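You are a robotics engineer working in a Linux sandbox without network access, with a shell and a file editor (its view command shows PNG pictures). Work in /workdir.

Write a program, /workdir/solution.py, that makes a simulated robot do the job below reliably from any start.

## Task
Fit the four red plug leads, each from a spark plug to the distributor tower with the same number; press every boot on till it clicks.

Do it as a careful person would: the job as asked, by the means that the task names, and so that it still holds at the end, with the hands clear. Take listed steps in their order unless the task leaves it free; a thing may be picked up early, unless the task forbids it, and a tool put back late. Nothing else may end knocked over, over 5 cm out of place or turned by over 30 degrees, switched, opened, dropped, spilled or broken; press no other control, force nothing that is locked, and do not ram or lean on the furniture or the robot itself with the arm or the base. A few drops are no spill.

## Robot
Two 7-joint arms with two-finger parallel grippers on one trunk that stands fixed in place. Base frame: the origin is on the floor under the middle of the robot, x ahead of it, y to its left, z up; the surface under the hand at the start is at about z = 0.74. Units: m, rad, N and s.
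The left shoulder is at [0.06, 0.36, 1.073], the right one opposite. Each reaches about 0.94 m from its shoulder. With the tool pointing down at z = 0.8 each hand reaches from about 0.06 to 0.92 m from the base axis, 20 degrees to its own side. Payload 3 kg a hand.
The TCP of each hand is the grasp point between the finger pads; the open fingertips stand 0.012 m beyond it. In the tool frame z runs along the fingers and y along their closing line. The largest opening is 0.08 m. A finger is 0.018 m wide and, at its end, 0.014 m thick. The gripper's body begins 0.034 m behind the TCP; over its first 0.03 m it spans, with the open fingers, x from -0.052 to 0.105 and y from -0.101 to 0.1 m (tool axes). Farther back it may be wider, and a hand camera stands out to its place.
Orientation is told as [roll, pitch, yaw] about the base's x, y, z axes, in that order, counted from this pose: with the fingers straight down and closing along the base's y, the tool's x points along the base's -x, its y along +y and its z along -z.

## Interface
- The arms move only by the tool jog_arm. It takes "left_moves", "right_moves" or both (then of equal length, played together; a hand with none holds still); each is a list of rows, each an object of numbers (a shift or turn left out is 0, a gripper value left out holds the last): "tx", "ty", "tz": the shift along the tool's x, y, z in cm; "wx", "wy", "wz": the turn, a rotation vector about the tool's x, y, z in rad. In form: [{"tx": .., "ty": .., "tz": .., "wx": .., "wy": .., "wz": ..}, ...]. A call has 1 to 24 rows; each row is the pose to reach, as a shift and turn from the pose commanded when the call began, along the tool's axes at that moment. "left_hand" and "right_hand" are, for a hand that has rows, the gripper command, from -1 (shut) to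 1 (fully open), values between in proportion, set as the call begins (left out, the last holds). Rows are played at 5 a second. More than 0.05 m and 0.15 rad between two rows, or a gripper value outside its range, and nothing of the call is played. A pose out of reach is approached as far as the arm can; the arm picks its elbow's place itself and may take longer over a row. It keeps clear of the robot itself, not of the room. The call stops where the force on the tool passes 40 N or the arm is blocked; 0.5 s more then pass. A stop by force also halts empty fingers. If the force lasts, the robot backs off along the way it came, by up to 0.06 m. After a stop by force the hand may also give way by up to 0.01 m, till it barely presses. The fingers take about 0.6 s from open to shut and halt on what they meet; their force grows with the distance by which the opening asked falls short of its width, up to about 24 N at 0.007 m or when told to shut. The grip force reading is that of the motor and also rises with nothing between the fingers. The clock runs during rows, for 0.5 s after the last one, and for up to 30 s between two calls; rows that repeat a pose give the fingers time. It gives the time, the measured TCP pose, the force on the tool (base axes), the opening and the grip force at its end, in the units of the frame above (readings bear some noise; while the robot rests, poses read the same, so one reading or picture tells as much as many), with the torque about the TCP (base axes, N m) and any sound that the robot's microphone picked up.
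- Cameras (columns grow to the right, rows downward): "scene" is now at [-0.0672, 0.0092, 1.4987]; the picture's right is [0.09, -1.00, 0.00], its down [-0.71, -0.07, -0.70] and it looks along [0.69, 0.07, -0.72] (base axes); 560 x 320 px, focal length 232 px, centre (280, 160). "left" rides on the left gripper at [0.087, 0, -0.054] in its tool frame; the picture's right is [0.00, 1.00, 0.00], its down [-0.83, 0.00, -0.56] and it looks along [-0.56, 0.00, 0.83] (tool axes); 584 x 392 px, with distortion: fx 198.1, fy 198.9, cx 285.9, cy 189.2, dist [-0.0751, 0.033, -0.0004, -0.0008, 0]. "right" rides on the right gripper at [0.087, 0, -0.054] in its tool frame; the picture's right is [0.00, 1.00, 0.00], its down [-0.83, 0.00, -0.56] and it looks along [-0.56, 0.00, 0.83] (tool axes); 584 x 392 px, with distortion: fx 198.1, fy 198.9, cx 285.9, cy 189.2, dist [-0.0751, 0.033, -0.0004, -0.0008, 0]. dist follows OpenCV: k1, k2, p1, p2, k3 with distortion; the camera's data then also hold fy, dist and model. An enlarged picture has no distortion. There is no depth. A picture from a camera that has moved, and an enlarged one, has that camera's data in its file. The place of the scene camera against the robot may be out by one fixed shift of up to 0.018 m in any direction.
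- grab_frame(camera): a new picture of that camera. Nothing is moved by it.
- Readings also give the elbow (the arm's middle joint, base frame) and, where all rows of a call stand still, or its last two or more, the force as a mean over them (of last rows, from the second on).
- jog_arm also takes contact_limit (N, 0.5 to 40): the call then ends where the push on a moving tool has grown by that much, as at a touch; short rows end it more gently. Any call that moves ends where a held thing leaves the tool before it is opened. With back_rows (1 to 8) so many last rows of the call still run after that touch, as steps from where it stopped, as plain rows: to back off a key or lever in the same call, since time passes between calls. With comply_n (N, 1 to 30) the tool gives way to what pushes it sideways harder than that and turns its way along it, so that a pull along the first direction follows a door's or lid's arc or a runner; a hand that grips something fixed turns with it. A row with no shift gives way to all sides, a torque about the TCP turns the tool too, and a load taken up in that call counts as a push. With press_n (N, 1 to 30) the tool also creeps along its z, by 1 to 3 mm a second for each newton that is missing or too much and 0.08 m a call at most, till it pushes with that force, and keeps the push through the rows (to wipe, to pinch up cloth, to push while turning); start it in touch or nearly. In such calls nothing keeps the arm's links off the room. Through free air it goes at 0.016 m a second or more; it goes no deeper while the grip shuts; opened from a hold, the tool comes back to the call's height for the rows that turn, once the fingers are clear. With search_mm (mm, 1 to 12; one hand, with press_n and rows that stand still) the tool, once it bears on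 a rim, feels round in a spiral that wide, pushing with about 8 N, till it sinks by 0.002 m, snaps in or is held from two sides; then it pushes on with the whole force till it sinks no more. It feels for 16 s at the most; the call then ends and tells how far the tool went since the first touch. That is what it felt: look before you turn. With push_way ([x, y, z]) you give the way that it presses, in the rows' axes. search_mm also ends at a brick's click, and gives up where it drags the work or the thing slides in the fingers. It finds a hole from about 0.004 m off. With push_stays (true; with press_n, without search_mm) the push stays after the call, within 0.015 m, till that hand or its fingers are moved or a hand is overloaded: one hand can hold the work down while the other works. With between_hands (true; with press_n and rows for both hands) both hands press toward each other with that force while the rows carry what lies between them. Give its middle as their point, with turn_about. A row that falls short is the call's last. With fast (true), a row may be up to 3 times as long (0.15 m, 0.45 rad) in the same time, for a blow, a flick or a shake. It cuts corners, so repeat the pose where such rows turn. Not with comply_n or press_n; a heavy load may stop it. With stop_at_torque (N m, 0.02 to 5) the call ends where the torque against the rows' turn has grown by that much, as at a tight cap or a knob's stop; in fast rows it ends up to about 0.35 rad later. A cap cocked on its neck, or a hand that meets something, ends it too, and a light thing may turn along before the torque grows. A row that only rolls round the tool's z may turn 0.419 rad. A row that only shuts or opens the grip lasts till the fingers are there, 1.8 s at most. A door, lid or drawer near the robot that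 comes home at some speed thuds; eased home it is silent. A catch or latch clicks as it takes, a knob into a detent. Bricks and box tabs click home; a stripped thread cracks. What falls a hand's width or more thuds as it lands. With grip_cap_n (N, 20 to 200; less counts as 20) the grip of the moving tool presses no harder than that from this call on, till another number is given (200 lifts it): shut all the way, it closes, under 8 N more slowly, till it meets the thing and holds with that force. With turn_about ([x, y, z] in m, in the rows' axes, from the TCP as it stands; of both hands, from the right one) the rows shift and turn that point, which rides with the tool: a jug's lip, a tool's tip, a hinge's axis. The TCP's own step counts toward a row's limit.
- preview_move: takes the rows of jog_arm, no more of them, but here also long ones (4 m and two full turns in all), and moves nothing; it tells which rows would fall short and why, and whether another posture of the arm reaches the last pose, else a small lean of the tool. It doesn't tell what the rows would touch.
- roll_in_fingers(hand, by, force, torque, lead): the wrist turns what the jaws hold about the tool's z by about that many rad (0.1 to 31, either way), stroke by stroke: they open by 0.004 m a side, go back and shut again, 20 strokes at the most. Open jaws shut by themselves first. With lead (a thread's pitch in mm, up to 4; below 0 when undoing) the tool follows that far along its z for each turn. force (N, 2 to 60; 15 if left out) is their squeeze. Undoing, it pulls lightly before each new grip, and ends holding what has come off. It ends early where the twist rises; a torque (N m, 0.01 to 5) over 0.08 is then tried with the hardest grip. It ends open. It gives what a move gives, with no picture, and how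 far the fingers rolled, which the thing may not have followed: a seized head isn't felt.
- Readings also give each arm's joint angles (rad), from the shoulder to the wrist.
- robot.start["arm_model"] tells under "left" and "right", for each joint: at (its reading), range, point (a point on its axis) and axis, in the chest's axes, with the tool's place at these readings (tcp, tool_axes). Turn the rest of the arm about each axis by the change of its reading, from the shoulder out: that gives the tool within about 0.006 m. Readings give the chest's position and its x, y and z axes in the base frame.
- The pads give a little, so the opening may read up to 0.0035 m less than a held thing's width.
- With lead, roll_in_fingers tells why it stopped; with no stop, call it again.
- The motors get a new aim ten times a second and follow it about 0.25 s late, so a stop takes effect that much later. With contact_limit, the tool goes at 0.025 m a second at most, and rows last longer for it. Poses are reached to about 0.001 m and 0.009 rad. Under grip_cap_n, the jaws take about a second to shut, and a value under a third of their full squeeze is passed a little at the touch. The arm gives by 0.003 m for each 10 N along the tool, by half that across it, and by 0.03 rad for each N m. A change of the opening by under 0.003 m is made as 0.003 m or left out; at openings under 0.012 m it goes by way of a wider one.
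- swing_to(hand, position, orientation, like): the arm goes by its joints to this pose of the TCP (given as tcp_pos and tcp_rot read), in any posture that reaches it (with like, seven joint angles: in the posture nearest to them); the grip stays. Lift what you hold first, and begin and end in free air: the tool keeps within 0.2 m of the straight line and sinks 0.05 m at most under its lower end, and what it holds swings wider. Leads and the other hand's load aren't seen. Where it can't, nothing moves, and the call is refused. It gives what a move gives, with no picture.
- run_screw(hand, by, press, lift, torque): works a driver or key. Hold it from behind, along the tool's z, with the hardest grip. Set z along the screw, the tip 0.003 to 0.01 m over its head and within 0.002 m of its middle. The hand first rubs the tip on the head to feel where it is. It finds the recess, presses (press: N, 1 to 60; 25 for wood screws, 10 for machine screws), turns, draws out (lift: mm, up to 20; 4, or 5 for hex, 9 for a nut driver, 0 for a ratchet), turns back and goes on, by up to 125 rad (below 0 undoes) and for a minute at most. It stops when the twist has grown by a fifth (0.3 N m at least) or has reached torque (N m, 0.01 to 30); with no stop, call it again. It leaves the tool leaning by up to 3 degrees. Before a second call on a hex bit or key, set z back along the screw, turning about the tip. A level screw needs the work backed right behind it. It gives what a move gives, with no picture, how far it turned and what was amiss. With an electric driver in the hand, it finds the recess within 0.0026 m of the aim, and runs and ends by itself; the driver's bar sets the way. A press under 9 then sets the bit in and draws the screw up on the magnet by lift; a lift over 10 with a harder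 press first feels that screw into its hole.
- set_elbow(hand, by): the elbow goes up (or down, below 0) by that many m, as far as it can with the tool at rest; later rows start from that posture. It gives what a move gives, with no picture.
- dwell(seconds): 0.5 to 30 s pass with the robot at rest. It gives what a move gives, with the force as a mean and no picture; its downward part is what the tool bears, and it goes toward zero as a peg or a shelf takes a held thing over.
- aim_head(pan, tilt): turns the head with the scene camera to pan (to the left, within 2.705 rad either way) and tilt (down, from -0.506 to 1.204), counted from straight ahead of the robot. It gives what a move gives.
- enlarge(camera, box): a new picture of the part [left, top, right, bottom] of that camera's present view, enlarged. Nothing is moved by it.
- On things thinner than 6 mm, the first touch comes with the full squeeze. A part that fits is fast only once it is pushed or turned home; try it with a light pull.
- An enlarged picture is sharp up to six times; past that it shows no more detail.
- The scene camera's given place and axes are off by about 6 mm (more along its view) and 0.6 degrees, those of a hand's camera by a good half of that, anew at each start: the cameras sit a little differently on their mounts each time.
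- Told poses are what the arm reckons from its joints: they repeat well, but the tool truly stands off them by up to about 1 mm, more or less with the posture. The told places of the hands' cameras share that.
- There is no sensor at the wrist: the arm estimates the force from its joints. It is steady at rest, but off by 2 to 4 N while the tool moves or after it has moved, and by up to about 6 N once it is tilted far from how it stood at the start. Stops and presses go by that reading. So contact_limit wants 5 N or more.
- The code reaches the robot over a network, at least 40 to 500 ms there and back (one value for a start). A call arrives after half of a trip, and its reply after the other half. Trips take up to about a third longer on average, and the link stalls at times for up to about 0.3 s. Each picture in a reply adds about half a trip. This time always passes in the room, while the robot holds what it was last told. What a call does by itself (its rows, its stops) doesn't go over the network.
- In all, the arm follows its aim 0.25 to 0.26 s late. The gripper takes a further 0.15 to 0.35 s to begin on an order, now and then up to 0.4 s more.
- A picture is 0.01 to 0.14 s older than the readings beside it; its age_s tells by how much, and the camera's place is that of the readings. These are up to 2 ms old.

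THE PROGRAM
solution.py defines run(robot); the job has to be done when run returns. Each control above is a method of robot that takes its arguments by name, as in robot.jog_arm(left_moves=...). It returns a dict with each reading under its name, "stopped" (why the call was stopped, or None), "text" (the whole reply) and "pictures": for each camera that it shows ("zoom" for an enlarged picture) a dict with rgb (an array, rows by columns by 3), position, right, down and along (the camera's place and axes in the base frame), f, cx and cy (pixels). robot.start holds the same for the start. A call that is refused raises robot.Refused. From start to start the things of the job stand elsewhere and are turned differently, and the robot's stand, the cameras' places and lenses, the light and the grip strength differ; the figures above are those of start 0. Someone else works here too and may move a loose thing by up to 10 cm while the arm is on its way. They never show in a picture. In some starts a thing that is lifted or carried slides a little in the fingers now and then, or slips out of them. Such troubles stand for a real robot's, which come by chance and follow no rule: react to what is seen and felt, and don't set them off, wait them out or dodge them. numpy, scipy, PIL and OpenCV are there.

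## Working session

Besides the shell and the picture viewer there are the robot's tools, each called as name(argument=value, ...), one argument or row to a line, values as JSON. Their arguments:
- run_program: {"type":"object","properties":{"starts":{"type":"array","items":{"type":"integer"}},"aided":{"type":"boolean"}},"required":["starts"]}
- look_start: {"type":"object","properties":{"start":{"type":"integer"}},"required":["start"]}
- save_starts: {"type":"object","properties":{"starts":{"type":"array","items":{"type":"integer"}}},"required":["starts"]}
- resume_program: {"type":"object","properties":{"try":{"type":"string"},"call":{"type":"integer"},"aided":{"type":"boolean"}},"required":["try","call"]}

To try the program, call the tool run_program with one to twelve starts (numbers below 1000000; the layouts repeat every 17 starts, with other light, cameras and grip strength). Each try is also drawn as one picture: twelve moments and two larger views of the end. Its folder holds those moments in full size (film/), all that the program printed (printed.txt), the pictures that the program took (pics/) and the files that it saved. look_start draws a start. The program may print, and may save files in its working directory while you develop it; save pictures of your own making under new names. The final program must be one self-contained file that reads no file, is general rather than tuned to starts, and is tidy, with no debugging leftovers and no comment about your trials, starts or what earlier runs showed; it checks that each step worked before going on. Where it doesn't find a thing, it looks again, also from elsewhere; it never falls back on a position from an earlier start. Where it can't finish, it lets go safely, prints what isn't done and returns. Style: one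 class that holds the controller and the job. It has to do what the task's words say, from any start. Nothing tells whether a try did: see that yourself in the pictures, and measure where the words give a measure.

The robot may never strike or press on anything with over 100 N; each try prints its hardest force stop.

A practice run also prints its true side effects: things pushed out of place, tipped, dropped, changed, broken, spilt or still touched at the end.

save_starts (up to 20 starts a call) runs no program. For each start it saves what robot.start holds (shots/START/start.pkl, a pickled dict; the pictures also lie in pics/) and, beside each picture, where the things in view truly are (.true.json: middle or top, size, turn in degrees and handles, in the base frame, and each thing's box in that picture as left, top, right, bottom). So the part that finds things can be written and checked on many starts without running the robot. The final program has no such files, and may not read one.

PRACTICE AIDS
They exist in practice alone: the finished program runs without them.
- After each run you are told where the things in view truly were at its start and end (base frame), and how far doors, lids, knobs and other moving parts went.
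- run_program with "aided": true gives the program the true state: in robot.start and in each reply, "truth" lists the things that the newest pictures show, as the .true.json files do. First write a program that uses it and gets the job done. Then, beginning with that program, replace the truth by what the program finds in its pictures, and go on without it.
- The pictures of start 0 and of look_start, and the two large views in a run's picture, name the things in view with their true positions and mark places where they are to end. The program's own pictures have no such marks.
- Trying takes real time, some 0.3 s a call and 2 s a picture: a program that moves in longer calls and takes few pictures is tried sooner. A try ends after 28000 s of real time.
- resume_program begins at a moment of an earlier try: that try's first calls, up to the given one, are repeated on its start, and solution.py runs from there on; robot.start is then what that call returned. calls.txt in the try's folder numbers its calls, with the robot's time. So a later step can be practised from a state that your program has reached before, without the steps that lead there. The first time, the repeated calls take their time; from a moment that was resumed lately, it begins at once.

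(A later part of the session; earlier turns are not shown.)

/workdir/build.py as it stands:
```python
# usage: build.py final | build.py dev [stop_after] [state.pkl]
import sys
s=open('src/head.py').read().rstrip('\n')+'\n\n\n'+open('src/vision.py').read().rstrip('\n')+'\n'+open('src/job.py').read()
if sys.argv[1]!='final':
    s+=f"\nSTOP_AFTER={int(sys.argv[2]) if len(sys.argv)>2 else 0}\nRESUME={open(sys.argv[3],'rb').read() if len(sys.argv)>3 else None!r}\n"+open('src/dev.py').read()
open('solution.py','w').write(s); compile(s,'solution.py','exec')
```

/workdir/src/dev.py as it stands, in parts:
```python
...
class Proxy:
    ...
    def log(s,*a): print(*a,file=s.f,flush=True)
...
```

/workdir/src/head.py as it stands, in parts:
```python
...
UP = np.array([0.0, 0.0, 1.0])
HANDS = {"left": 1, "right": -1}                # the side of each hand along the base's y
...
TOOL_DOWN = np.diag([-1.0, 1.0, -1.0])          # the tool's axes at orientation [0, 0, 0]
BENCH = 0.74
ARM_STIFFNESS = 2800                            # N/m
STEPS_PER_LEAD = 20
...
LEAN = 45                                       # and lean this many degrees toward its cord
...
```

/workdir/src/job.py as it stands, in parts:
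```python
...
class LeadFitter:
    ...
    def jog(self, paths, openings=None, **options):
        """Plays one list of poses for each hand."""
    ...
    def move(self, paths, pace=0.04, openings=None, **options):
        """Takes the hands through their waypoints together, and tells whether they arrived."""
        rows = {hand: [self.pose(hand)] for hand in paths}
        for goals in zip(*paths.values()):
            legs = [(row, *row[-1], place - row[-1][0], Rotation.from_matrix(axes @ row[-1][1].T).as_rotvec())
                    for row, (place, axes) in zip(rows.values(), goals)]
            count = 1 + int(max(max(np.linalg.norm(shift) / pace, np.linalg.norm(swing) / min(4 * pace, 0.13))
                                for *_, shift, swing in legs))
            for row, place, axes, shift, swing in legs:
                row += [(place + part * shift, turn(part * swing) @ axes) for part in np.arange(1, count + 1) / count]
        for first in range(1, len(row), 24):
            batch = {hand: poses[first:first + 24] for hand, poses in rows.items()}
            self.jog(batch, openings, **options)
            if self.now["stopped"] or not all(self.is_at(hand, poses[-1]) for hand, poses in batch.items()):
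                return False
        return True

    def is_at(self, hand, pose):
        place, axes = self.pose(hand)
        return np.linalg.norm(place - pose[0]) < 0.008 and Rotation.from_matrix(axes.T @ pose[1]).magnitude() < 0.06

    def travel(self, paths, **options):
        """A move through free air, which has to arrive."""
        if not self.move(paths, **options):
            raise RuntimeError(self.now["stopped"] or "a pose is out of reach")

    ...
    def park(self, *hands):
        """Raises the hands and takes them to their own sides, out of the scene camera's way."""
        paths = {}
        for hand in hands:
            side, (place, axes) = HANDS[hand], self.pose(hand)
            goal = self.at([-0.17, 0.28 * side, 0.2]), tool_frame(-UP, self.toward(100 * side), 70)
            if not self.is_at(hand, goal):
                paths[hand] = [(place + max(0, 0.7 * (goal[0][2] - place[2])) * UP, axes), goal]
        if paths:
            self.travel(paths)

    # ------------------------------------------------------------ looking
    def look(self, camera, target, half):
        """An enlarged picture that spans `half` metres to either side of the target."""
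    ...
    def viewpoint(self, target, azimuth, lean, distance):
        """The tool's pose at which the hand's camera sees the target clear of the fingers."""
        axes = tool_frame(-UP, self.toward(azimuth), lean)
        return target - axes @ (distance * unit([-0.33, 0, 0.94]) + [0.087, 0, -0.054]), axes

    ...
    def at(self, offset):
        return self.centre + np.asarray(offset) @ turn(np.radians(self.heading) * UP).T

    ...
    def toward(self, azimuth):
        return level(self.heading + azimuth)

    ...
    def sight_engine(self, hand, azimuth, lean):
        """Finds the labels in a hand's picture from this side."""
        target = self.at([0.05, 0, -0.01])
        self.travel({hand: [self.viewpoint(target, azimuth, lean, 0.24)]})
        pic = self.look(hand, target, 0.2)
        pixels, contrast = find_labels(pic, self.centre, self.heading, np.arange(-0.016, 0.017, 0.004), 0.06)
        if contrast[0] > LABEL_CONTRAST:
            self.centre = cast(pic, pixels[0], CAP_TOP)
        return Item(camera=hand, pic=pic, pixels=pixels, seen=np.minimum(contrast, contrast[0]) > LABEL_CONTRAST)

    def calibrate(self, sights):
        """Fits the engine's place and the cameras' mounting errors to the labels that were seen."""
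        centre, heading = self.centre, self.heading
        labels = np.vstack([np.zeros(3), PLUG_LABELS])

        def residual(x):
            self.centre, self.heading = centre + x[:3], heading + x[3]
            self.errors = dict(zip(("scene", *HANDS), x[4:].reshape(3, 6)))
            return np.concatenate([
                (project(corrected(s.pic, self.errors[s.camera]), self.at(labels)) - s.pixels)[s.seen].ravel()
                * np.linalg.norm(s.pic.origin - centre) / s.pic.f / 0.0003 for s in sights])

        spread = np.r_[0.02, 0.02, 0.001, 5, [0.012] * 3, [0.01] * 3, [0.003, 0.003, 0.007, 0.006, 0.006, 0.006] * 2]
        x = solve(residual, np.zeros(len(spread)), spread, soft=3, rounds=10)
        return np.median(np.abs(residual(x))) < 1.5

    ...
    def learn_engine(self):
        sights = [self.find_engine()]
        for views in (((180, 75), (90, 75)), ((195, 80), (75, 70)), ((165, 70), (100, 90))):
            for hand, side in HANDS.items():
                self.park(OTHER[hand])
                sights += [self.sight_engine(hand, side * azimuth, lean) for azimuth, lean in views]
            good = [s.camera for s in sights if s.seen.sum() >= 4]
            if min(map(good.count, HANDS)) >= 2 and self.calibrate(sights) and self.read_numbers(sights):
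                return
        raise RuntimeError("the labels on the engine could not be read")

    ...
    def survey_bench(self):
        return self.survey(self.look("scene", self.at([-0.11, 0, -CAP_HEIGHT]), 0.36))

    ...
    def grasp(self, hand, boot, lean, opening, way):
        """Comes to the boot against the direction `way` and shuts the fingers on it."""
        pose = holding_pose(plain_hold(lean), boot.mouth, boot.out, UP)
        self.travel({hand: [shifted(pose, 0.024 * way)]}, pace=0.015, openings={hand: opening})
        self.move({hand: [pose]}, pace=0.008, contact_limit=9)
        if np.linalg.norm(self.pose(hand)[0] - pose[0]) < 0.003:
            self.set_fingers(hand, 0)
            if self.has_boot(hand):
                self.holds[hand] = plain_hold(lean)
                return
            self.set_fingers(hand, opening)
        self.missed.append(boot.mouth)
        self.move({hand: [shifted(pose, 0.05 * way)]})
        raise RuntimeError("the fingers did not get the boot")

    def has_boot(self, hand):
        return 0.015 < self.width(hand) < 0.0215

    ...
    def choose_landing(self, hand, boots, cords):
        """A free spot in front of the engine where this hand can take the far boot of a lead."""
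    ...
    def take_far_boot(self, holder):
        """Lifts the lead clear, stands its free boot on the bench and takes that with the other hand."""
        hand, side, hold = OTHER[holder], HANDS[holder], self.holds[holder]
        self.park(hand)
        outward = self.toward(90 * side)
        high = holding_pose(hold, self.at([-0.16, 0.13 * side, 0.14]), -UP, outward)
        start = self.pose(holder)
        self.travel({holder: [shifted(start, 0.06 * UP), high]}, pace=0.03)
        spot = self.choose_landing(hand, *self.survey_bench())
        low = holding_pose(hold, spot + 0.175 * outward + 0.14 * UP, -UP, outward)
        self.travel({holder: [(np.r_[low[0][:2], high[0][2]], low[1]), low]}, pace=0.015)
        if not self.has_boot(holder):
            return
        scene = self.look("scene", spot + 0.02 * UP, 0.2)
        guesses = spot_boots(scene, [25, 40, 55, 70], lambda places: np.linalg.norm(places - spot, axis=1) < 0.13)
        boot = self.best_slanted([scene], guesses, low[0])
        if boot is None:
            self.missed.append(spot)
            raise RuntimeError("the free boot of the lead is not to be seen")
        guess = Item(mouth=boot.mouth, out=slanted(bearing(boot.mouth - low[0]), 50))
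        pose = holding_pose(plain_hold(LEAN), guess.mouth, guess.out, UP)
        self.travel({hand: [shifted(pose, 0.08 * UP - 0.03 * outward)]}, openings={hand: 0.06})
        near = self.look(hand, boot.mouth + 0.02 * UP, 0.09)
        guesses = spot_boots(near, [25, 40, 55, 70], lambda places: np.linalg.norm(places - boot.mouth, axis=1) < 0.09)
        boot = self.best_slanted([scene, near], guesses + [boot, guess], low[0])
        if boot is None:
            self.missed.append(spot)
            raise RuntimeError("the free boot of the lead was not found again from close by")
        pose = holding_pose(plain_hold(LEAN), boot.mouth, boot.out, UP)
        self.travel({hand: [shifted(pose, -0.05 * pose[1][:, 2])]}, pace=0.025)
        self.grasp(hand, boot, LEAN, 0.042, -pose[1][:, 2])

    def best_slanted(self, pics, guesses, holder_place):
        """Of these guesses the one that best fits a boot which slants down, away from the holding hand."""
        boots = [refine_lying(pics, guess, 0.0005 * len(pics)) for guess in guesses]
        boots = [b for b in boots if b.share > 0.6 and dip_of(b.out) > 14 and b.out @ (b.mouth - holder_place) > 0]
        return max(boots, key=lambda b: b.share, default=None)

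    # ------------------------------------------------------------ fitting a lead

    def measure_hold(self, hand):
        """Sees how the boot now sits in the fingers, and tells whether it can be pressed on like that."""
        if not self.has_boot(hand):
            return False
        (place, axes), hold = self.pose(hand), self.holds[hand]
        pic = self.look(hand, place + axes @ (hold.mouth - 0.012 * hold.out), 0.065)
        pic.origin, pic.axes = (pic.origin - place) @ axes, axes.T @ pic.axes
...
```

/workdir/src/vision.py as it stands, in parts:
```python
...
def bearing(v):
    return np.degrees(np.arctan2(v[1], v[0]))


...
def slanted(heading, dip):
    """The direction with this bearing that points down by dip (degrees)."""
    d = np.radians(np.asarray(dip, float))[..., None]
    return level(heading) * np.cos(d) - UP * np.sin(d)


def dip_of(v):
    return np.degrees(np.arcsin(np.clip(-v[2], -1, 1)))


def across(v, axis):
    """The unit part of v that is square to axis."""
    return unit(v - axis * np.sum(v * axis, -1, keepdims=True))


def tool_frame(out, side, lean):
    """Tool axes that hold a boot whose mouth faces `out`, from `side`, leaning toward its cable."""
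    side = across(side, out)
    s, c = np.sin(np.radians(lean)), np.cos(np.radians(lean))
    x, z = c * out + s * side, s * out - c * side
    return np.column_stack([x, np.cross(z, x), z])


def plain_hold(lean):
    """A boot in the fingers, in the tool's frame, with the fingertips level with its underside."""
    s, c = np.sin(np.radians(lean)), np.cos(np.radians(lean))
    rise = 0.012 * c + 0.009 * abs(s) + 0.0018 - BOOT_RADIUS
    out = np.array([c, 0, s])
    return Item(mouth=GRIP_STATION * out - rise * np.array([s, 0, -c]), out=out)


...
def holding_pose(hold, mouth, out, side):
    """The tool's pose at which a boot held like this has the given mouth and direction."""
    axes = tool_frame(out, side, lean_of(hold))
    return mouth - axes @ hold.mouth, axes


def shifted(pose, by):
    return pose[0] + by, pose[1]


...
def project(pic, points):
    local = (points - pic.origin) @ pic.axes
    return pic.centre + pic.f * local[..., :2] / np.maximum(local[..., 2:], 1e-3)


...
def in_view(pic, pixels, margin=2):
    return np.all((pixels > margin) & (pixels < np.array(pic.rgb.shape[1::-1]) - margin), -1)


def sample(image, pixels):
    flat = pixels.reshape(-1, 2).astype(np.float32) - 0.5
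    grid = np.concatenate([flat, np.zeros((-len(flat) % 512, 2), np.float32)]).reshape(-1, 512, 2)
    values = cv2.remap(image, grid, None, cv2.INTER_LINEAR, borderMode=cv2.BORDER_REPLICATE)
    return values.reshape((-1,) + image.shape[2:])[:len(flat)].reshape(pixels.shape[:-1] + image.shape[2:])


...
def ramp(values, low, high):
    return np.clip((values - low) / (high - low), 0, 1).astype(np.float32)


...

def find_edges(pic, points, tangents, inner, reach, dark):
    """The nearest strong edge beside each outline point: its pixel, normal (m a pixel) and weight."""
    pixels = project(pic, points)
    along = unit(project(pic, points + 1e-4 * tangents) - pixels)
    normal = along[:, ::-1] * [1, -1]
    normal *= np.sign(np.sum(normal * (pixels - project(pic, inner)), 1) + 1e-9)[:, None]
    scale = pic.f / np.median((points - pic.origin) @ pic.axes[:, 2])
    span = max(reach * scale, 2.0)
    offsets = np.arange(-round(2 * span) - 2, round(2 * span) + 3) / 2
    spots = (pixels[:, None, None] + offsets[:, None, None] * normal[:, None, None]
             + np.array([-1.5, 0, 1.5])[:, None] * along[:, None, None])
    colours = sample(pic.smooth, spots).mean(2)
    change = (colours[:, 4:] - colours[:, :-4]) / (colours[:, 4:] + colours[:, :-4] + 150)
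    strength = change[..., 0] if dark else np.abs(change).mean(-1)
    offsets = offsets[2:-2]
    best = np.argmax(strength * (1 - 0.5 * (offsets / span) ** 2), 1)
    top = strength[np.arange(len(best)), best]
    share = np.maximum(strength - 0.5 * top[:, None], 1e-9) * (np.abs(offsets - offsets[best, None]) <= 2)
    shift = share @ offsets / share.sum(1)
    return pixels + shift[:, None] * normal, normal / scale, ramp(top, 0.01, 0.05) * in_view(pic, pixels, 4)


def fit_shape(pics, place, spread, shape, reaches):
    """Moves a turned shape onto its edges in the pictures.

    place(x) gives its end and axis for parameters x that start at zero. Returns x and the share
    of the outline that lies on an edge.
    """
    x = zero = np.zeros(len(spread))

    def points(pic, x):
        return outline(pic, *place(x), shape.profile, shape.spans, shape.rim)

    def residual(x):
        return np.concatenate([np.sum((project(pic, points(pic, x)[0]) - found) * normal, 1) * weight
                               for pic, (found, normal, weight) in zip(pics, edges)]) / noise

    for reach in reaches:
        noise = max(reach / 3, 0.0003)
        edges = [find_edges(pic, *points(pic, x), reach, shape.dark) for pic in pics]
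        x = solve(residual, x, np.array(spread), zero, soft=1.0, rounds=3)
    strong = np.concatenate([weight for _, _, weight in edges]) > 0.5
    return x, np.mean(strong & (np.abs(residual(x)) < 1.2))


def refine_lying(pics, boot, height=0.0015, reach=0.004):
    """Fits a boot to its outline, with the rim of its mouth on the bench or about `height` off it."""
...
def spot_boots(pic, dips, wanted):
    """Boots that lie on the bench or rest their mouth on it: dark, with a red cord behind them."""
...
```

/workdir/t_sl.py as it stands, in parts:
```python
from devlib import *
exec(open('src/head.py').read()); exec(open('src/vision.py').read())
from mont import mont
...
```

View /workdir/v/a.png

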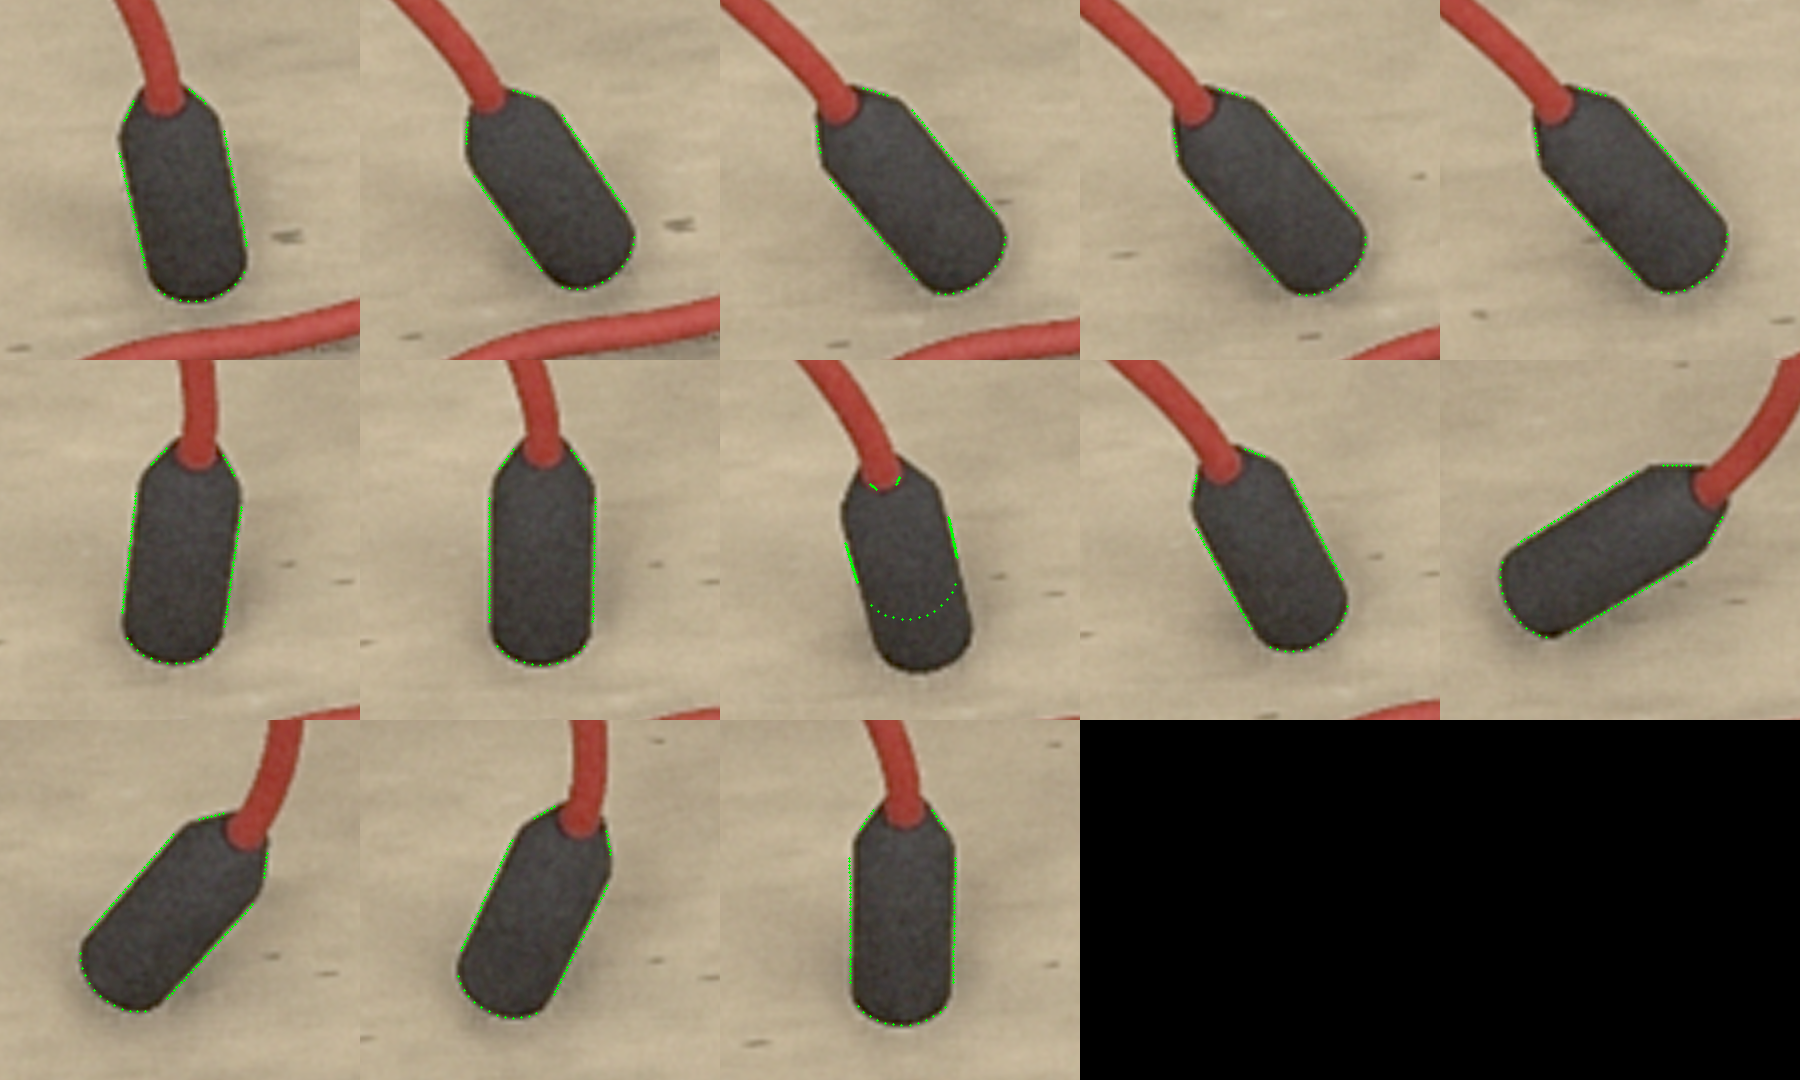

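```bash
cd /workdir; python3 - <<'E'
s=open('src/vision.py').read()
a=s.index("    change = (colours"); b=s.index("def fit_shape")
s=s[:a]+'''    reds = sample(pic.smooth, spots).mean(2)[..., 0]
    rise = reds[:, 4:] - reds[:, :-4]
    strength = rise / (reds[:, 4:] + reds[:, :-4] + 150)
    offsets = offsets[2:-2]
    best = np.arange(len(pixels)), np.argmax(strength * (1 - 0.5 * (offsets / span) ** 2), 1)
    share = np.maximum(rise - 0.5 * rise[best][:, None], 1e-9) * (np.abs(offsets - offsets[best[1], None]) <= 2.5)
    shift = share @ offsets / share.sum(1)
    return pixels + shift[:, None] * normal, normal / scale, ramp(strength[best], 0.01, 0.05) * in_view(pic, pixels, 4)


'''+s[b:]
s=s.replace("    colours = sample(pic.smooth, spots).mean(2)\n","")
s=s.replace("def find_edges(pic, points, tangents, inner, reach, dark):","def find_edges(pic, points, tangents, inner, reach):")
s=s.replace("reach, shape.dark)","reach)")
s=s.replace("        noise = max(reach / 3, 0.0003)\n","")
s=s.replace('''        return np.concatenate([np.sum((project(pic, points(pic, x)[0]) - found) * normal, 1) * weight
                               for pic, (found, normal, weight) in zip(pics, edges)]) / noise
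''','''        return np.concatenate([np.sum((project(pic, points(pic, x)[0]) - found) * normal, 1) * weight
                               / max(reach / 3, 0.0003, 0.6 * np.linalg.norm(normal[0]))
                               for pic, (found, normal, weight) in zip(pics, edges)])
''')
open('src/vision.py','w').write(s)

s=open('src/job.py').read()
s=s.replace('''            self.jog(batch, openings, **options)
            if self.now["stopped"] or not all(self.is_at(hand, poses[-1]) for hand, poses in batch.items()):
                return False
        return True
''','''            self.jog(batch, openings, **options)
            if self.now["stopped"] or not all(self.is_at(hand, poses[-1], 0.02) for hand, poses in batch.items()):
                return False
        return True
''')
s=s.replace('''    def is_at(self, hand, pose):
        place, axes = self.pose(hand)
        return np.linalg.norm(place - pose[0]) < 0.008 and Rotation.from_matrix(axes.T @ pose[1]).magnitude() < 0.06
''','''    def is_at(self, hand, pose, within):
        place, axes = self.pose(hand)
        return max(np.linalg.norm(place - pose[0]), Rotation.from_matrix(axes.T @ pose[1]).magnitude() / 5) < within
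''')
s=s.replace('''            goal = self.at([-0.17, 0.28 * side, 0.2]), tool_frame(-UP, self.toward(100 * side), 70)
            if not self.is_at(hand, goal):
                paths[hand] = [(place + max(0, 0.7 * (goal[0][2] - place[2])) * UP, axes), goal]
        if paths:
            self.travel(paths)
''','''            goal = self.at([-0.06, 0.32 * side, 0.15]), tool_frame(-UP, self.toward(100 * side), 85)
            if not self.is_at(hand, goal, 0.02):
                paths[hand] = [(place + max(0, 0.7 * (goal[0][2] - place[2])) * UP, axes), goal]
        if paths:
            self.travel(paths)
        for hand in paths:
            if self.now[hand + "_joint angles"][1] < 0.05:
                self.now = self.robot.swing_to(hand=hand, position=self.now[hand + "_tcp_pos"],
                                               orientation=self.now[hand + "_tcp_rot"], like=ELBOW_OUT)
''')
s=s.replace('''centre + x[:3], heading + x[3]
            self.errors = dict(zip(("scene", *HANDS), x[4:].reshape(3, 6)))''','''centre + [x[0], x[1], 0], heading + x[2]
            self.errors = dict(zip(("scene", *HANDS), x[3:].reshape(3, 6)))''')
s=s.replace("np.r_[0.02, 0.02, 0.001, 5,","np.r_[0.02, 0.02, 5,")
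s=s.replace('''            good = [s.camera for s in sights if s.seen.sum() >= 4]''','''            good = [s.camera for s in sights if s.seen.sum() >= 3]''')
s=s.replace("self.viewpoint(target, azimuth, lean, 0.24)]})\n        pic = self.look(hand, target, 0.2)","self.viewpoint(target, azimuth, lean, 0.25)]})\n        pic = self.look(hand, target, 0.23)")
s=s.replace('''        self.travel({hand: [shifted(pose, 0.024 * way)]}, pace=0.015, openings={hand: opening})
        self.move({hand: [pose]}, pace=0.008, contact_limit=9)
''','''        self.travel({hand: [shifted(pose, 0.024 * way)]}, pace=0.015, openings={hand: opening})
        self.move({hand: [shifted(pose, lift * way) for lift in (0.005, 0.003, 0.0015, 0)]}, pace=0.005, contact_limit=9)
''')
a=s.index("        high = holding_pose(hold"); b=s.index("    def best_slanted")
s=s[:a]+'''        high = holding_pose(hold, self.at([-0.16, 0.13 * side, 0.14]), -UP, outward)
        self.travel({holder: [shifted(self.pose(holder), 0.06 * UP), high]}, pace=0.03)
        spot = self.choose_landing(hand, *self.survey_bench())
        path = [holding_pose(hold, spot + away * outward + height * UP, -UP, outward)
                for away, height in ((0.15, 0.22), (0.16, 0.17), (0.22, 0.135), (0.29, 0.11))]
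        self.travel({holder: path}, pace=0.015)
        if not self.has_boot(holder):
            return
        scene = self.look("scene", spot + 0.02 * UP, 0.2)
        boot = self.find_slanted([scene], spot, -outward, 0.13)
        pose = holding_pose(plain_hold(LEAN), boot.mouth, slanted(bearing(-outward), 50), UP)
        self.travel({hand: [shifted(pose, 0.12 * UP - 0.08 * outward), shifted(pose, 0.06 * UP)]}, openings={hand: 0.06})
        boot = self.find_slanted([self.look(hand, boot.mouth + 0.015 * UP, 0.09), scene], boot.mouth, -outward, 0.07)
        pose = holding_pose(plain_hold(LEAN), boot.mouth, boot.out, UP)
        self.travel({hand: [shifted(pose, -0.05 * pose[1][:, 2])]}, pace=0.025)
        self.grasp(hand, boot, LEAN, 0.042, -pose[1][:, 2])

    def find_slanted(self, pics, spot, way, within):
        """The boot near the spot that stands on its rim and slants this way."""
        guesses = [guess for pic in pics for guess in
                   spot_boots(pic, [25, 40, 55, 70], lambda places: np.linalg.norm(places - spot, axis=1) < within)]
        boots = [refine_lying(pics, guess, 0.001 * len(pics) - 0.0007) for guess in guesses]
        boots = [b for b in boots if b.share > 0.7 and 18 < dip_of(b.out) < 68 and across(b.out, UP) @ way > 0.7]
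        if not boots:
            self.missed.append(spot)
            raise RuntimeError("the free boot of the lead does not stand as it should")
        return max(boots, key=lambda b: b.share)

'''+s[s.index("    # ------------------------------------------------------------ fitting a lead"):]
open('src/job.py','w').write(s)
s=open('src/head.py').read()
s=s.replace("BENCH = 0.74\n","ELBOW_OUT = [-0.8, 0.4, 0.9, 2.1, 0.0, 0.9, -1.3]  # a posture of either arm with its elbow to its own side\nBENCH = 0.74\n")
open('src/head.py','w').write(s)
E
sed -i 's/best_slanted/find_slanted/' src/dev.py; python3 t_sl.py; python3 build.py dev 170
```

```text
2 [ 0.5495 -0.1271  0.7398] 85 -78 -> [ 0.5529 -0.1314  0.7416] 80 -69 1.0
2 [ 0.5488 -0.1325  0.7431] 65 -96 -> [ 0.5521 -0.1307  0.7437] 67 -74 1.0
2 [ 0.5527 -0.1186  0.7431] 65 -90 -> [ 0.5534 -0.1207  0.7443] 63 -86 1.0
2 [ 0.5514 -0.0984  0.7431] 65 -90 -> [ 0.5538 -0.1001  0.7443] 62 -86 1.0
2 [ 0.5521 -0.0784  0.7431] 65 -84 -> [ 0.553  -0.0798  0.7442] 63 -84 1.0
2 [ 0.5631 -0.1011  0.7398] 85 6 -> [ 0.5608 -0.0985  0.7408] 85 40 1.0
2 [ 0.5618 -0.1021  0.7398] 85 -54 -> [ 0.5606 -0.0984  0.74  ] 89 -42 1.0
2 [ 0.5753 -0.1067  0.7431] 65 -24 -> [ 0.5622 -0.105   0.743 ] 71 -28 1.0
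2 [ 0.5673 -0.1076  0.7431] 65 -48 -> [ 0.5601 -0.1052  0.743 ] 71 -68 1.0
2 [ 0.5668 -0.0909  0.746 ] 45 84 -> [ 0.5695 -0.095   0.7459] 51 65 1.0
2 [ 0.5728 -0.0955  0.7431] 65 60 -> [ 0.5703 -0.0939  0.7442] 64 64 1.0
2 [ 0.5611 -0.0911  0.7431] 65 132 -> [ 0.5705 -0.0932  0.7425] 74 63 1.0
2 [ 0.5708 -0.0943  0.7398] 85 -48 -> [ 0.5708 -0.0932  0.7399] 90 132 0.96
```

run_program(
  starts=[5,13,6],
)

```text
start 5: the program ran to its end; ended at 297 s after 175 calls; force stops 2, the hardest at 40 N; side effects: ht3 a is still touched; ht3 b is still touched; picture: runs/011_start5/film.png
truly, at the start (base frame, m): plug lead middle [0.533, -0.005, 0.745]; lead boot middle [0.534, 0.182, 0.749], turned 0.0 degrees; lead boot middle [0.531, -0.192, 0.749], turned 179.0 degrees; plug lead middle [0.574, -0.012, 0.745]; lead boot middle [0.574, 0.175, 0.749], turned 0.0 degrees; lead boot middle [0.574, -0.199, 0.749], turned 179.0 degrees; plug lead middle [0.611, -0.024, 0.745]; lead boot middle [0.611, 0.163, 0.749], turned 0.0 degrees; lead boot middle [0.611, -0.211, 0.749], turned 179.0 degrees; plug lead middle [0.662, 0.014, 0.745]; lead boot middle [0.69, 0.199, 0.749], turned -12.0 degrees; lead boot middle [0.65, -0.172, 0.749], turned 178.0 degrees; sold label middle [0.858, 0.31, 0.815], turned -90.0 degrees; red tape gun middle [0.652, 0.374, 0.769], turned 10.0 degrees; label feeder middle [0.884, 0.31, 0.777], turned -90.0 degrees; caliper pad middle [0.617, -0.545, 0.78], turned -90.0 degrees
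truly, at the end (base frame, m): plug lead middle [0.779, -0.022, 0.959]; lead boot middle [0.734, 0.004, 0.863], turned -87.0 degrees; lead boot middle [0.813, -0.058, 0.856], turned -109.0 degrees; plug lead middle [0.785, -0.077, 0.955]; lead boot middle [0.734, -0.043, 0.863], turned 21.0 degrees; lead boot middle [0.813, -0.134, 0.856], turned -89.0 degrees; plug lead middle [0.752, -0.002, 0.955]; lead boot middle [0.813, 0.018, 0.856], turned -54.0 degrees; lead boot middle [0.688, -0.043, 0.863], turned -118.0 degrees; plug lead middle [0.546, -0.051, 0.88]; lead boot middle [0.539, 0.087, 0.764], turned -76.0 degrees; lead boot middle [0.551, -0.17, 0.874], turned -94.0 degrees; red tape gun middle [0.652, 0.374, 0.769], turned 10.0 degrees; caliper pad middle [0.617, -0.545, 0.78], turned -90.0 degrees; sold label middle [0.858, 0.31, 0.815], turned -90.0 degrees; caliper pad middle [0.665, -0.545, 0.78], turned -90.0 degrees
truly, parts that move: shipping carton right wall turns from 90 (shut) to 0 (open) degrees: 2 at the start, 2 to 2 on the way, 2 at the end; shipping carton right bottom flap turns from 90 (shut) to 0 (open) degrees: -0 at the start, -0 to -0 on the way, -0 at the end
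Lead 4: stopped in row 2 (right hand): the force on the tool passed its limit at 40 N (the readings are from after the stop); the commanded pose is now the measured one.
Lead 1: the free boot of the lead does not stand as it should.
Lead 1: stopped in row 2 (left hand): the force on the tool passed its limit at 40 N (the readings are from after the stop); the commanded pose is now the measured one.

start 13: the program ran to its end; ended at 301 s after 174 calls; force stops 4, the hardest at 40 N; side effects: ht1 a is still touched; ht1 b is still touched; picture: runs/011_start13/film.png
truly, at the start (base frame, m): plug lead middle [0.516, -0.025, 0.745]; lead boot middle [0.497, 0.161, 0.749], turned 6.0 degrees; lead boot middle [0.535, -0.211, 0.749], turned -175.0 degrees; plug lead middle [0.57, 0.01, 0.745]; lead boot middle [0.566, 0.197, 0.749], turned 2.0 degrees; lead boot middle [0.574, -0.177, 0.749], turned -180.0 degrees; plug lead middle [0.697, -0.027, 0.749]; lead boot middle [0.713, 0.158, 0.75], turned -176.0 degrees; lead boot middle [0.713, -0.213, 0.75], turned -12.0 degrees; plug lead middle [0.657, 0.007, 0.745]; lead boot middle [0.657, 0.194, 0.749], turned 0.0 degrees; lead boot middle [0.656, -0.18, 0.749], turned 179.0 degrees; red tape gun middle [0.652, 0.374, 0.769], turned 10.0 degrees; caliper pad middle [0.617, -0.545, 0.78], turned -90.0 degrees; caliper pad middle [0.665, -0.545, 0.78], turned -90.0 degrees; sold label middle [0.858, 0.31, 0.815], turned -90.0 degrees
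truly, at the end (base frame, m): plug lead middle [0.778, -0.034, 0.958]; lead boot middle [0.734, 0.004, 0.863], turned -84.0 degrees; lead boot middle [0.813, -0.058, 0.856], turned -97.0 degrees; plug lead middle [0.535, 0.012, 0.881]; lead boot middle [0.551, 0.132, 0.873], turned -81.0 degrees; lead boot middle [0.518, -0.123, 0.764], turned -122.0 degrees; plug lead middle [0.694, -0.026, 0.751]; lead boot middle [0.705, 0.16, 0.75], turned 175.0 degrees; lead boot middle [0.706, -0.213, 0.75], turned 3.0 degrees; plug lead middle [0.784, -0.079, 0.956]; lead boot middle [0.734, -0.043, 0.863], turned 22.0 degrees; lead boot middle [0.813, -0.134, 0.856], turned -88.0 degrees; red tape gun middle [0.652, 0.374, 0.769], turned 10.0 degrees; sold label middle [0.858, 0.31, 0.815], turned -90.0 degrees; label feeder middle [0.884, 0.31, 0.777], turned -90.0 degrees; caliper pad middle [0.617, -0.545, 0.78], turned -90.0 degrees
truly, parts that move: shipping carton right wall turns from 90 (shut) to 0 (open) degrees: 2 at the start, 2 to 2 on the way, 2 at the end; shipping carton right bottom flap turns from 90 (shut) to 0 (open) degrees: -0 at the start, -0 to -0 on the way, -0 at the end
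Lead 3: stopped in row 9 (right hand): the force on the tool passed its limit at 40 N (the readings are from after the stop); the commanded pose is now the measured one.
Lead 3: the fingers did not get the boot.
Lead 3: the free boot of the lead does not stand as it should.
Lead 3: the free boot of the lead does not stand as it should.
Lead 3: the free boot of the lead does not stand as it should.
Lead 3: stopped in row 2 (right hand): the force on the tool passed its limit at 40 N (the readings are from after the stop); the commanded pose is now the measured one.
Lead 3: stopped in row 2 (right hand): the force on the tool passed its limit at 40 N (the readings are from after the stop); the commanded pose is now the measured one.
Lead 4: the free boot of the lead does not stand as it should.
Lead 2: stopped in row 2 (right hand): the force on the tool passed its limit at 40 N (the readings are from after the stop); the commanded pose is now the measured one.

start 6: the program ran to its end; ended at 289 s after 176 calls; force stops 0; side effects: none; picture: runs/011_start6/film.png
truly, at the start (base frame, m): plug lead middle [0.449, 0.073, 0.745]; lead boot middle [0.434, 0.259, 0.749], turned 5.0 degrees; lead boot middle [0.463, -0.114, 0.749], turned -176.0 degrees; plug lead middle [0.577, 0.143, 0.745]; lead boot middle [0.516, 0.32, 0.749], turned 19.0 degrees; lead boot middle [0.638, -0.034, 0.749], turned -163.0 degrees; plug lead middle [0.557, 0.066, 0.745]; lead boot middle [0.56, 0.253, 0.75], turned -30.0 degrees; lead boot middle [0.558, -0.121, 0.749], turned -180.0 degrees; plug lead middle [0.671, 0.153, 0.75]; lead boot middle [0.645, 0.338, 0.75], turned 6.0 degrees; lead boot middle [0.67, -0.033, 0.75], turned 179.0 degrees;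 red tape gun middle [0.602, 0.474, 0.769], turned 10.0 degrees; sold label middle [0.808, 0.41, 0.815], turned -90.0 degrees; label feeder middle [0.834, 0.41, 0.777], turned -90.0 degrees; pad shim middle [0.665, -0.445, 0.786], turned -90.0 degrees
truly, at the end (base frame, m): plug lead middle [0.725, 0.063, 0.958]; lead boot middle [0.684, 0.103, 0.863], turned -73.0 degrees; lead boot middle [0.763, 0.041, 0.856], turned -132.0 degrees; plug lead middle [0.704, 0.085, 0.957]; lead boot middle [0.763, 0.118, 0.856], turned -76.0 degrees; lead boot middle [0.638, 0.057, 0.864], turned -137.0 degrees; plug lead middle [0.727, 0.022, 0.956]; lead boot middle [0.683, 0.057, 0.863], turned 42.0 degrees; lead boot middle [0.763, -0.034, 0.856], turned -104.0 degrees; plug lead middle [0.619, 0.149, 0.75]; lead boot middle [0.483, 0.273, 0.75], turned 52.0 degrees; lead boot middle [0.701, -0.012, 0.75], turned -170.0 degrees; red tape gun middle [0.602, 0.474, 0.769], turned 10.0 degrees; caliper pad middle [0.615, -0.445, 0.78], turned -90.0 degrees; caliper pad middle [0.567, -0.445, 0.78], turned -90.0 degrees; pad shim middle [0.665, -0.445, 0.786], turned -90.0 degrees
truly, parts that move: shipping carton right wall turns from 90 (shut) to 0 (open) degrees: 2 at the start, 2 to 2 on the way, 2 at the end; shipping carton right bottom flap turns from 90 (shut) to 0 (open) degrees: -0 at the start, -0 to -0 on the way, -0 at the end
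Lead 3: the free boot of the lead does not stand as it should.
```

```bash
cd /workdir; cat > lg.sh <<'E'
#!/bin/bash
# lg.sh run pattern before after
grep -v -e enlarge -e '## survey' runs/$1*/log.txt | sed -e "s/\['stops so far[^]]*\]//; s/, 'stops so far[^]]*\]/]/; s/(the readings are from after the stop); the commanded pose is now the measured one//; s/the force on the tool changed by as much.*/CONTACT/" | grep -B${3:-5} -A${4:-2} -E "$2" | cut -c1-${5:-230}
E
chmod +x lg.sh; ./lg.sh 011_start5 'passed its limit' 7 1; echo; ./lg.sh 011_start13 'passed its limit|did not get' 5 0
```

```text
57 L 97.8 17 [0.5508, 0.1181, 0.9986] [0.005, -0.79, -1.573] F [0.0, 0.5, 0.4] w 0.0184 q [-1.2, 0.9, 1.5, 2.4, -0.2, 0.5, -1.2]  
  ## choose_landing [right] -> [ 0.5511 -0.0998  0.74  ]  cpu 0.1
59 L 103.0 19 [0.5507, 0.1975, 0.8754] [0.0, -0.787, -1.569] F [-1.7, -1.3, 1.2] w 0.0184 q [-1.2, 1.0, 1.2, 2.4, -0.4, 0.4, -1.4]  
  ## find_slanted [] -> {mouth=[ 0.5904 -0.0723  0.7457] out=[ 0.0866 -0.5917 -0.8015] share=1.0000}  cpu 0.5
61 R 106.2 9 [0.5898, -0.062, 0.8287] [0.005, -0.087, 1.565] F [0.8, -0.9, 0.3] w 0.0604 q [0.3, 0.5, 0.2, 2.0, -0.1, 0.6, -1.0]  
  ## find_slanted [] -> {mouth=[ 0.5886 -0.0723  0.7474] out=[ 0.0764 -0.5957 -0.7996] share=0.9747}  cpu 0.5
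63 R 107.8 2 [0.5879, -0.0697, 0.8215] [0.0, -0.138, 1.705] F [-0.5, 0.8, -0.1] w 0.0604 q [0.2, 0.6, 0.3, 2.1, -0.1, 0.5, -1.2]  
64 R 109.3 2 [0.586, -0.0667, 0.7948] [-0.026, -0.146, 1.7] F [0.0, 0.0, 0.4] w 0.0423 q [0.2, 0.6, 0.3, 2.1, -0.1, 0.4, -1.2] stopped in row 2 (right hand): the force on the tool passed its limit at 40 N  
  !! take_far_boot RuntimeError('stopped in row 2 (right hand): the force on the tool passed its limit at 40 N ')
== advance (3, 5) at call 64
--
157 R 264.1 7 [0.5518, -0.1564, 0.9984] [0.007, -0.785, 1.565] F [-0.9, -0.8, -0.8] w 0.0182 q [-0.5, 0.0, 0.7, 2.3, 1.0, 0.9, -2.1]  
  ## choose_landing [left] -> [0.5512 0.1002 0.74  ]  cpu 0.1
159 R 269.2 21 [0.5504, -0.1972, 0.8748] [-0.004, -0.785, 1.574] F [-0.7, 0.6, -1.5] w 0.0182 q [-0.5, 0.4, 0.7, 2.3, 1.0, 0.7, -2.3]  
  ## find_slanted [] -> {mouth=[0.6358 0.0641 0.7461] out=[ 0.3506  0.5437 -0.7625] share=1.0000}  cpu 0.1
161 L 272.5 8 [0.6353, 0.055, 0.8295] [0.0, -0.086, -1.568] F [-0.7, -0.2, -0.7] w 0.0597 q [1.1, 0.8, -0.7, 1.8, 0.7, 0.8, -1.6]  
  ## find_slanted [] -> {mouth=[0.6328 0.064  0.749 ] out=[ 0.3471  0.5448 -0.7634] share=0.8838}  cpu 0.2
163 L 274.8 6 [0.6292, 0.0582, 0.8227] [0.002, -0.082, -2.142] F [-0.4, 0.0, -0.1] w 0.0597 q [1.0, 0.7, -0.6, 1.8, 0.6, 0.8, -2.1]  
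164 L 276.1 2 [0.6324, 0.061, 0.8032] [0.012, -0.096, -2.124] F [-0.5, 0.8, -0.2] w 0.0417 q [0.9, 0.8, -0.5, 1.8, 0.7, 0.8, -2.1] stopped in row 2 (left hand): the force on the tool passed its limit at 40 N  
  !! take_far_boot RuntimeError('stopped in row 2 (left hand): the force on the tool passed its limit at 40 N ')
== advance (0, 6) at call 164

== advance (2, 4) at call 19
20 L 35.7 17 [0.5521, 0.118, 0.9997] [-0.005, -0.791, -1.569] F [1.8, 0.8, -0.4] w 0.0181 q [-0.9, 0.1, 1.2, 2.3, 1.0, 0.8, -2.0]  
  ## choose_landing [right] -> [ 0.5509 -0.1     0.74  ]  cpu 0.1
22 L 40.9 19 [0.5512, 0.1976, 0.8741] [0.001, -0.787, -1.576] F [1.2, -1.4, -0.6] w 0.0181 q [-0.8, 0.5, 1.0, 2.4, 0.8, 0.6, -2.2]  
  ## find_slanted [] -> {mouth=[ 0.6363 -0.0587  0.7455] out=[ 0.163  -0.5567 -0.8145] share=0.9899}  cpu 0.4
24 R 43.9 9 [0.6372, -0.0632, 0.8405] [-0.001, -0.081, 1.557] F [-1.3, -3.1, 3.7] w 0.0598 q [0.2, 0.6, 0.3, 1.9, -0.2, 0.7, -1.0] stopped in row 9 (right hand): the force on the tool passed its limit at 40 N  
  !! take_far_boot RuntimeError('stopped in row 9 (right hand): the force on the tool passed its limit at 40 N ')
--
  ## find_slanted [] -> {mouth=[ 0.5942 -0.0745  0.7462] out=[ 0.0378 -0.6347 -0.7718] share=0.8990}  cpu 0.5
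32 R 59.4 1 [0.5937, -0.0692, 0.8208] [0.004, -0.101, 1.627] F [0.3, 0.6, 0.0] w 0.06 q [0.2, 0.6, 0.3, 2.0, -0.1, 0.5, -1.1]  
33 R 60.3 2 [0.596, -0.0668, 0.7997] [-0.04, -0.101, 1.628] F [-3.0, -3.3, 13.0] w 0.0419 q [0.2, 0.6, 0.3, 2.0, -0.2, 0.5, -1.0]  
34 R 61.4 8 [0.5961, -0.066, 0.7994] [-0.057, -0.108, 1.627] F [0.6, 0.2, 0.3] w 0.0419 q [0.2, 0.6, 0.3, 2.0, -0.2, 0.4, -1.0] stopped in row 3 (right hand): CONTACT
35 R 62.9 1 [0.5952, -0.0683, 0.8188] [0.011, -0.094, 1.628] F [0.4, 0.5, 1.5] w 0.0419 q [0.2, 0.6, 0.3, 2.0, -0.2, 0.6, -1.1]  
  !! take_far_boot RuntimeError('the fingers did not get the boot')
--
60 L 115.4 19 [0.5518, 0.197, 0.8746] [-0.002, -0.787, -1.571] F [0.9, -0.4, -1.1] w 0.0179 q [-0.9, 0.5, 1.0, 2.4, 0.7, 0.5, -2.1]  
  ## find_slanted [] -> {mouth=[ 0.5961 -0.0791  0.746 ] out=[ 0.0849 -0.6346 -0.7682] share=1.0000}  cpu 0.2
62 R 118.9 9 [0.5959, -0.0705, 0.8292] [-0.005, -0.085, 1.567] F [0.6, 0.3, 0.1] w 0.06 q [0.2, 0.5, 0.2, 2.0, -0.1, 0.6, -1.0]  
  ## find_slanted [] -> {mouth=[ 0.596  -0.0791  0.7462] out=[ 0.0429 -0.6598 -0.7502] share=0.9444}  cpu 0.4
64 R 120.9 1 [0.5956, -0.0704, 0.8196] [-0.002, -0.064, 1.637] F [1.3, -0.3, 0.5] w 0.06 q [0.2, 0.6, 0.2, 2.0, -0.1, 0.6, -1.1]  
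65 R 122.0 2 [0.5961, -0.0696, 0.8026] [-0.011, -0.066, 1.635] F [1.1, -0.2, 0.8] w 0.0419 q [0.2, 0.6, 0.2, 2.0, -0.1, 0.5, -1.1] stopped in row 2 (right hand): the force on the tool passed its limit at 40 N  
  !! take_far_boot RuntimeError('stopped in row 2 (right hand): the force on the tool passed its limit at 40 N ')
--
69 L 131.6 19 [0.5509, 0.1964, 0.8752] [-0.003, -0.787, -1.573] F [2.6, -0.1, 1.2] w 0.0179 q [-0.9, 0.5, 1.1, 2.4, 0.7, 0.5, -2.1]  
  ## find_slanted [] -> {mouth=[ 0.6008 -0.0791  0.7461] out=[ 0.0961 -0.6379 -0.7641] share=1.0000}  cpu 0.3
71 R 134.4 9 [0.6012, -0.0686, 0.8298] [0.0, -0.085, 1.567] F [0.8, -1.3, 0.6] w 0.06 q [0.2, 0.6, 0.2, 2.0, -0.1, 0.6, -1.0]  
  ## find_slanted [] -> {mouth=[ 0.6013 -0.0778  0.7471] out=[ 0.0571 -0.6619 -0.7474] share=0.8535}  cpu 0.4
73 R 135.7 1 [0.6009, -0.0698, 0.821] [0.004, -0.063, 1.658] F [1.4, -0.3, 0.0] w 0.06 q [0.2, 0.6, 0.3, 2.0, -0.1, 0.6, -1.1]  
74 R 136.6 2 [0.6006, -0.0691, 0.8143] [-0.011, -0.063, 1.653] F [0.2, 1.0, -1.4] w 0.0701 q [0.2, 0.6, 0.2, 2.0, -0.1, 0.6, -1.1] stopped in row 2 (right hand): the force on the tool passed its limit at 40 N  
  !! take_far_boot RuntimeError('stopped in row 2 (right hand): the force on the tool passed its limit at 40 N ')
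--
158 L 273.3 18 [0.5515, 0.1981, 0.8748] [0.002, -0.787, -1.573] F [0.6, 0.1, 1.5] w 0.0179 q [0.9, 0.4, -0.7, 2.3, 1.4, 1.1, -2.5]  
  ## find_slanted [] -> {mouth=[ 0.585  -0.0698  0.7455] out=[ 0.1785 -0.5566 -0.8113] share=1.0000}  cpu 0.1
160 R 276.6 9 [0.5848, -0.0612, 0.8293] [-0.003, -0.086, 1.564] F [1.3, 1.1, 0.8] w 0.0598 q [-0.1, 0.6, 0.6, 2.0, -0.5, 0.6, -0.7]  
  ## find_slanted [] -> {mouth=[ 0.5848 -0.07    0.7454] out=[ 0.1502 -0.5728 -0.8058] share=1.0000}  cpu 0.4
162 R 279.1 3 [0.585, -0.0688, 0.8187] [0.002, -0.152, 1.831] F [1.3, 0.3, 1.4] w 0.0598 q [-0.2, 0.7, 0.7, 2.0, -0.5, 0.6, -1.0]  
163 R 280.1 2 [0.5837, -0.0654, 0.8005] [-0.002, -0.152, 1.83] F [1.2, 0.6, 0.3] w 0.0419 q [-0.2, 0.7, 0.7, 2.0, -0.6, 0.6, -1.0] stopped in row 2 (right hand): the force on the tool passed its limit at 40 N  
  !! take_far_boot RuntimeError('stopped in row 2 (right hand): the force on the tool passed its limit at 40 N ')
```

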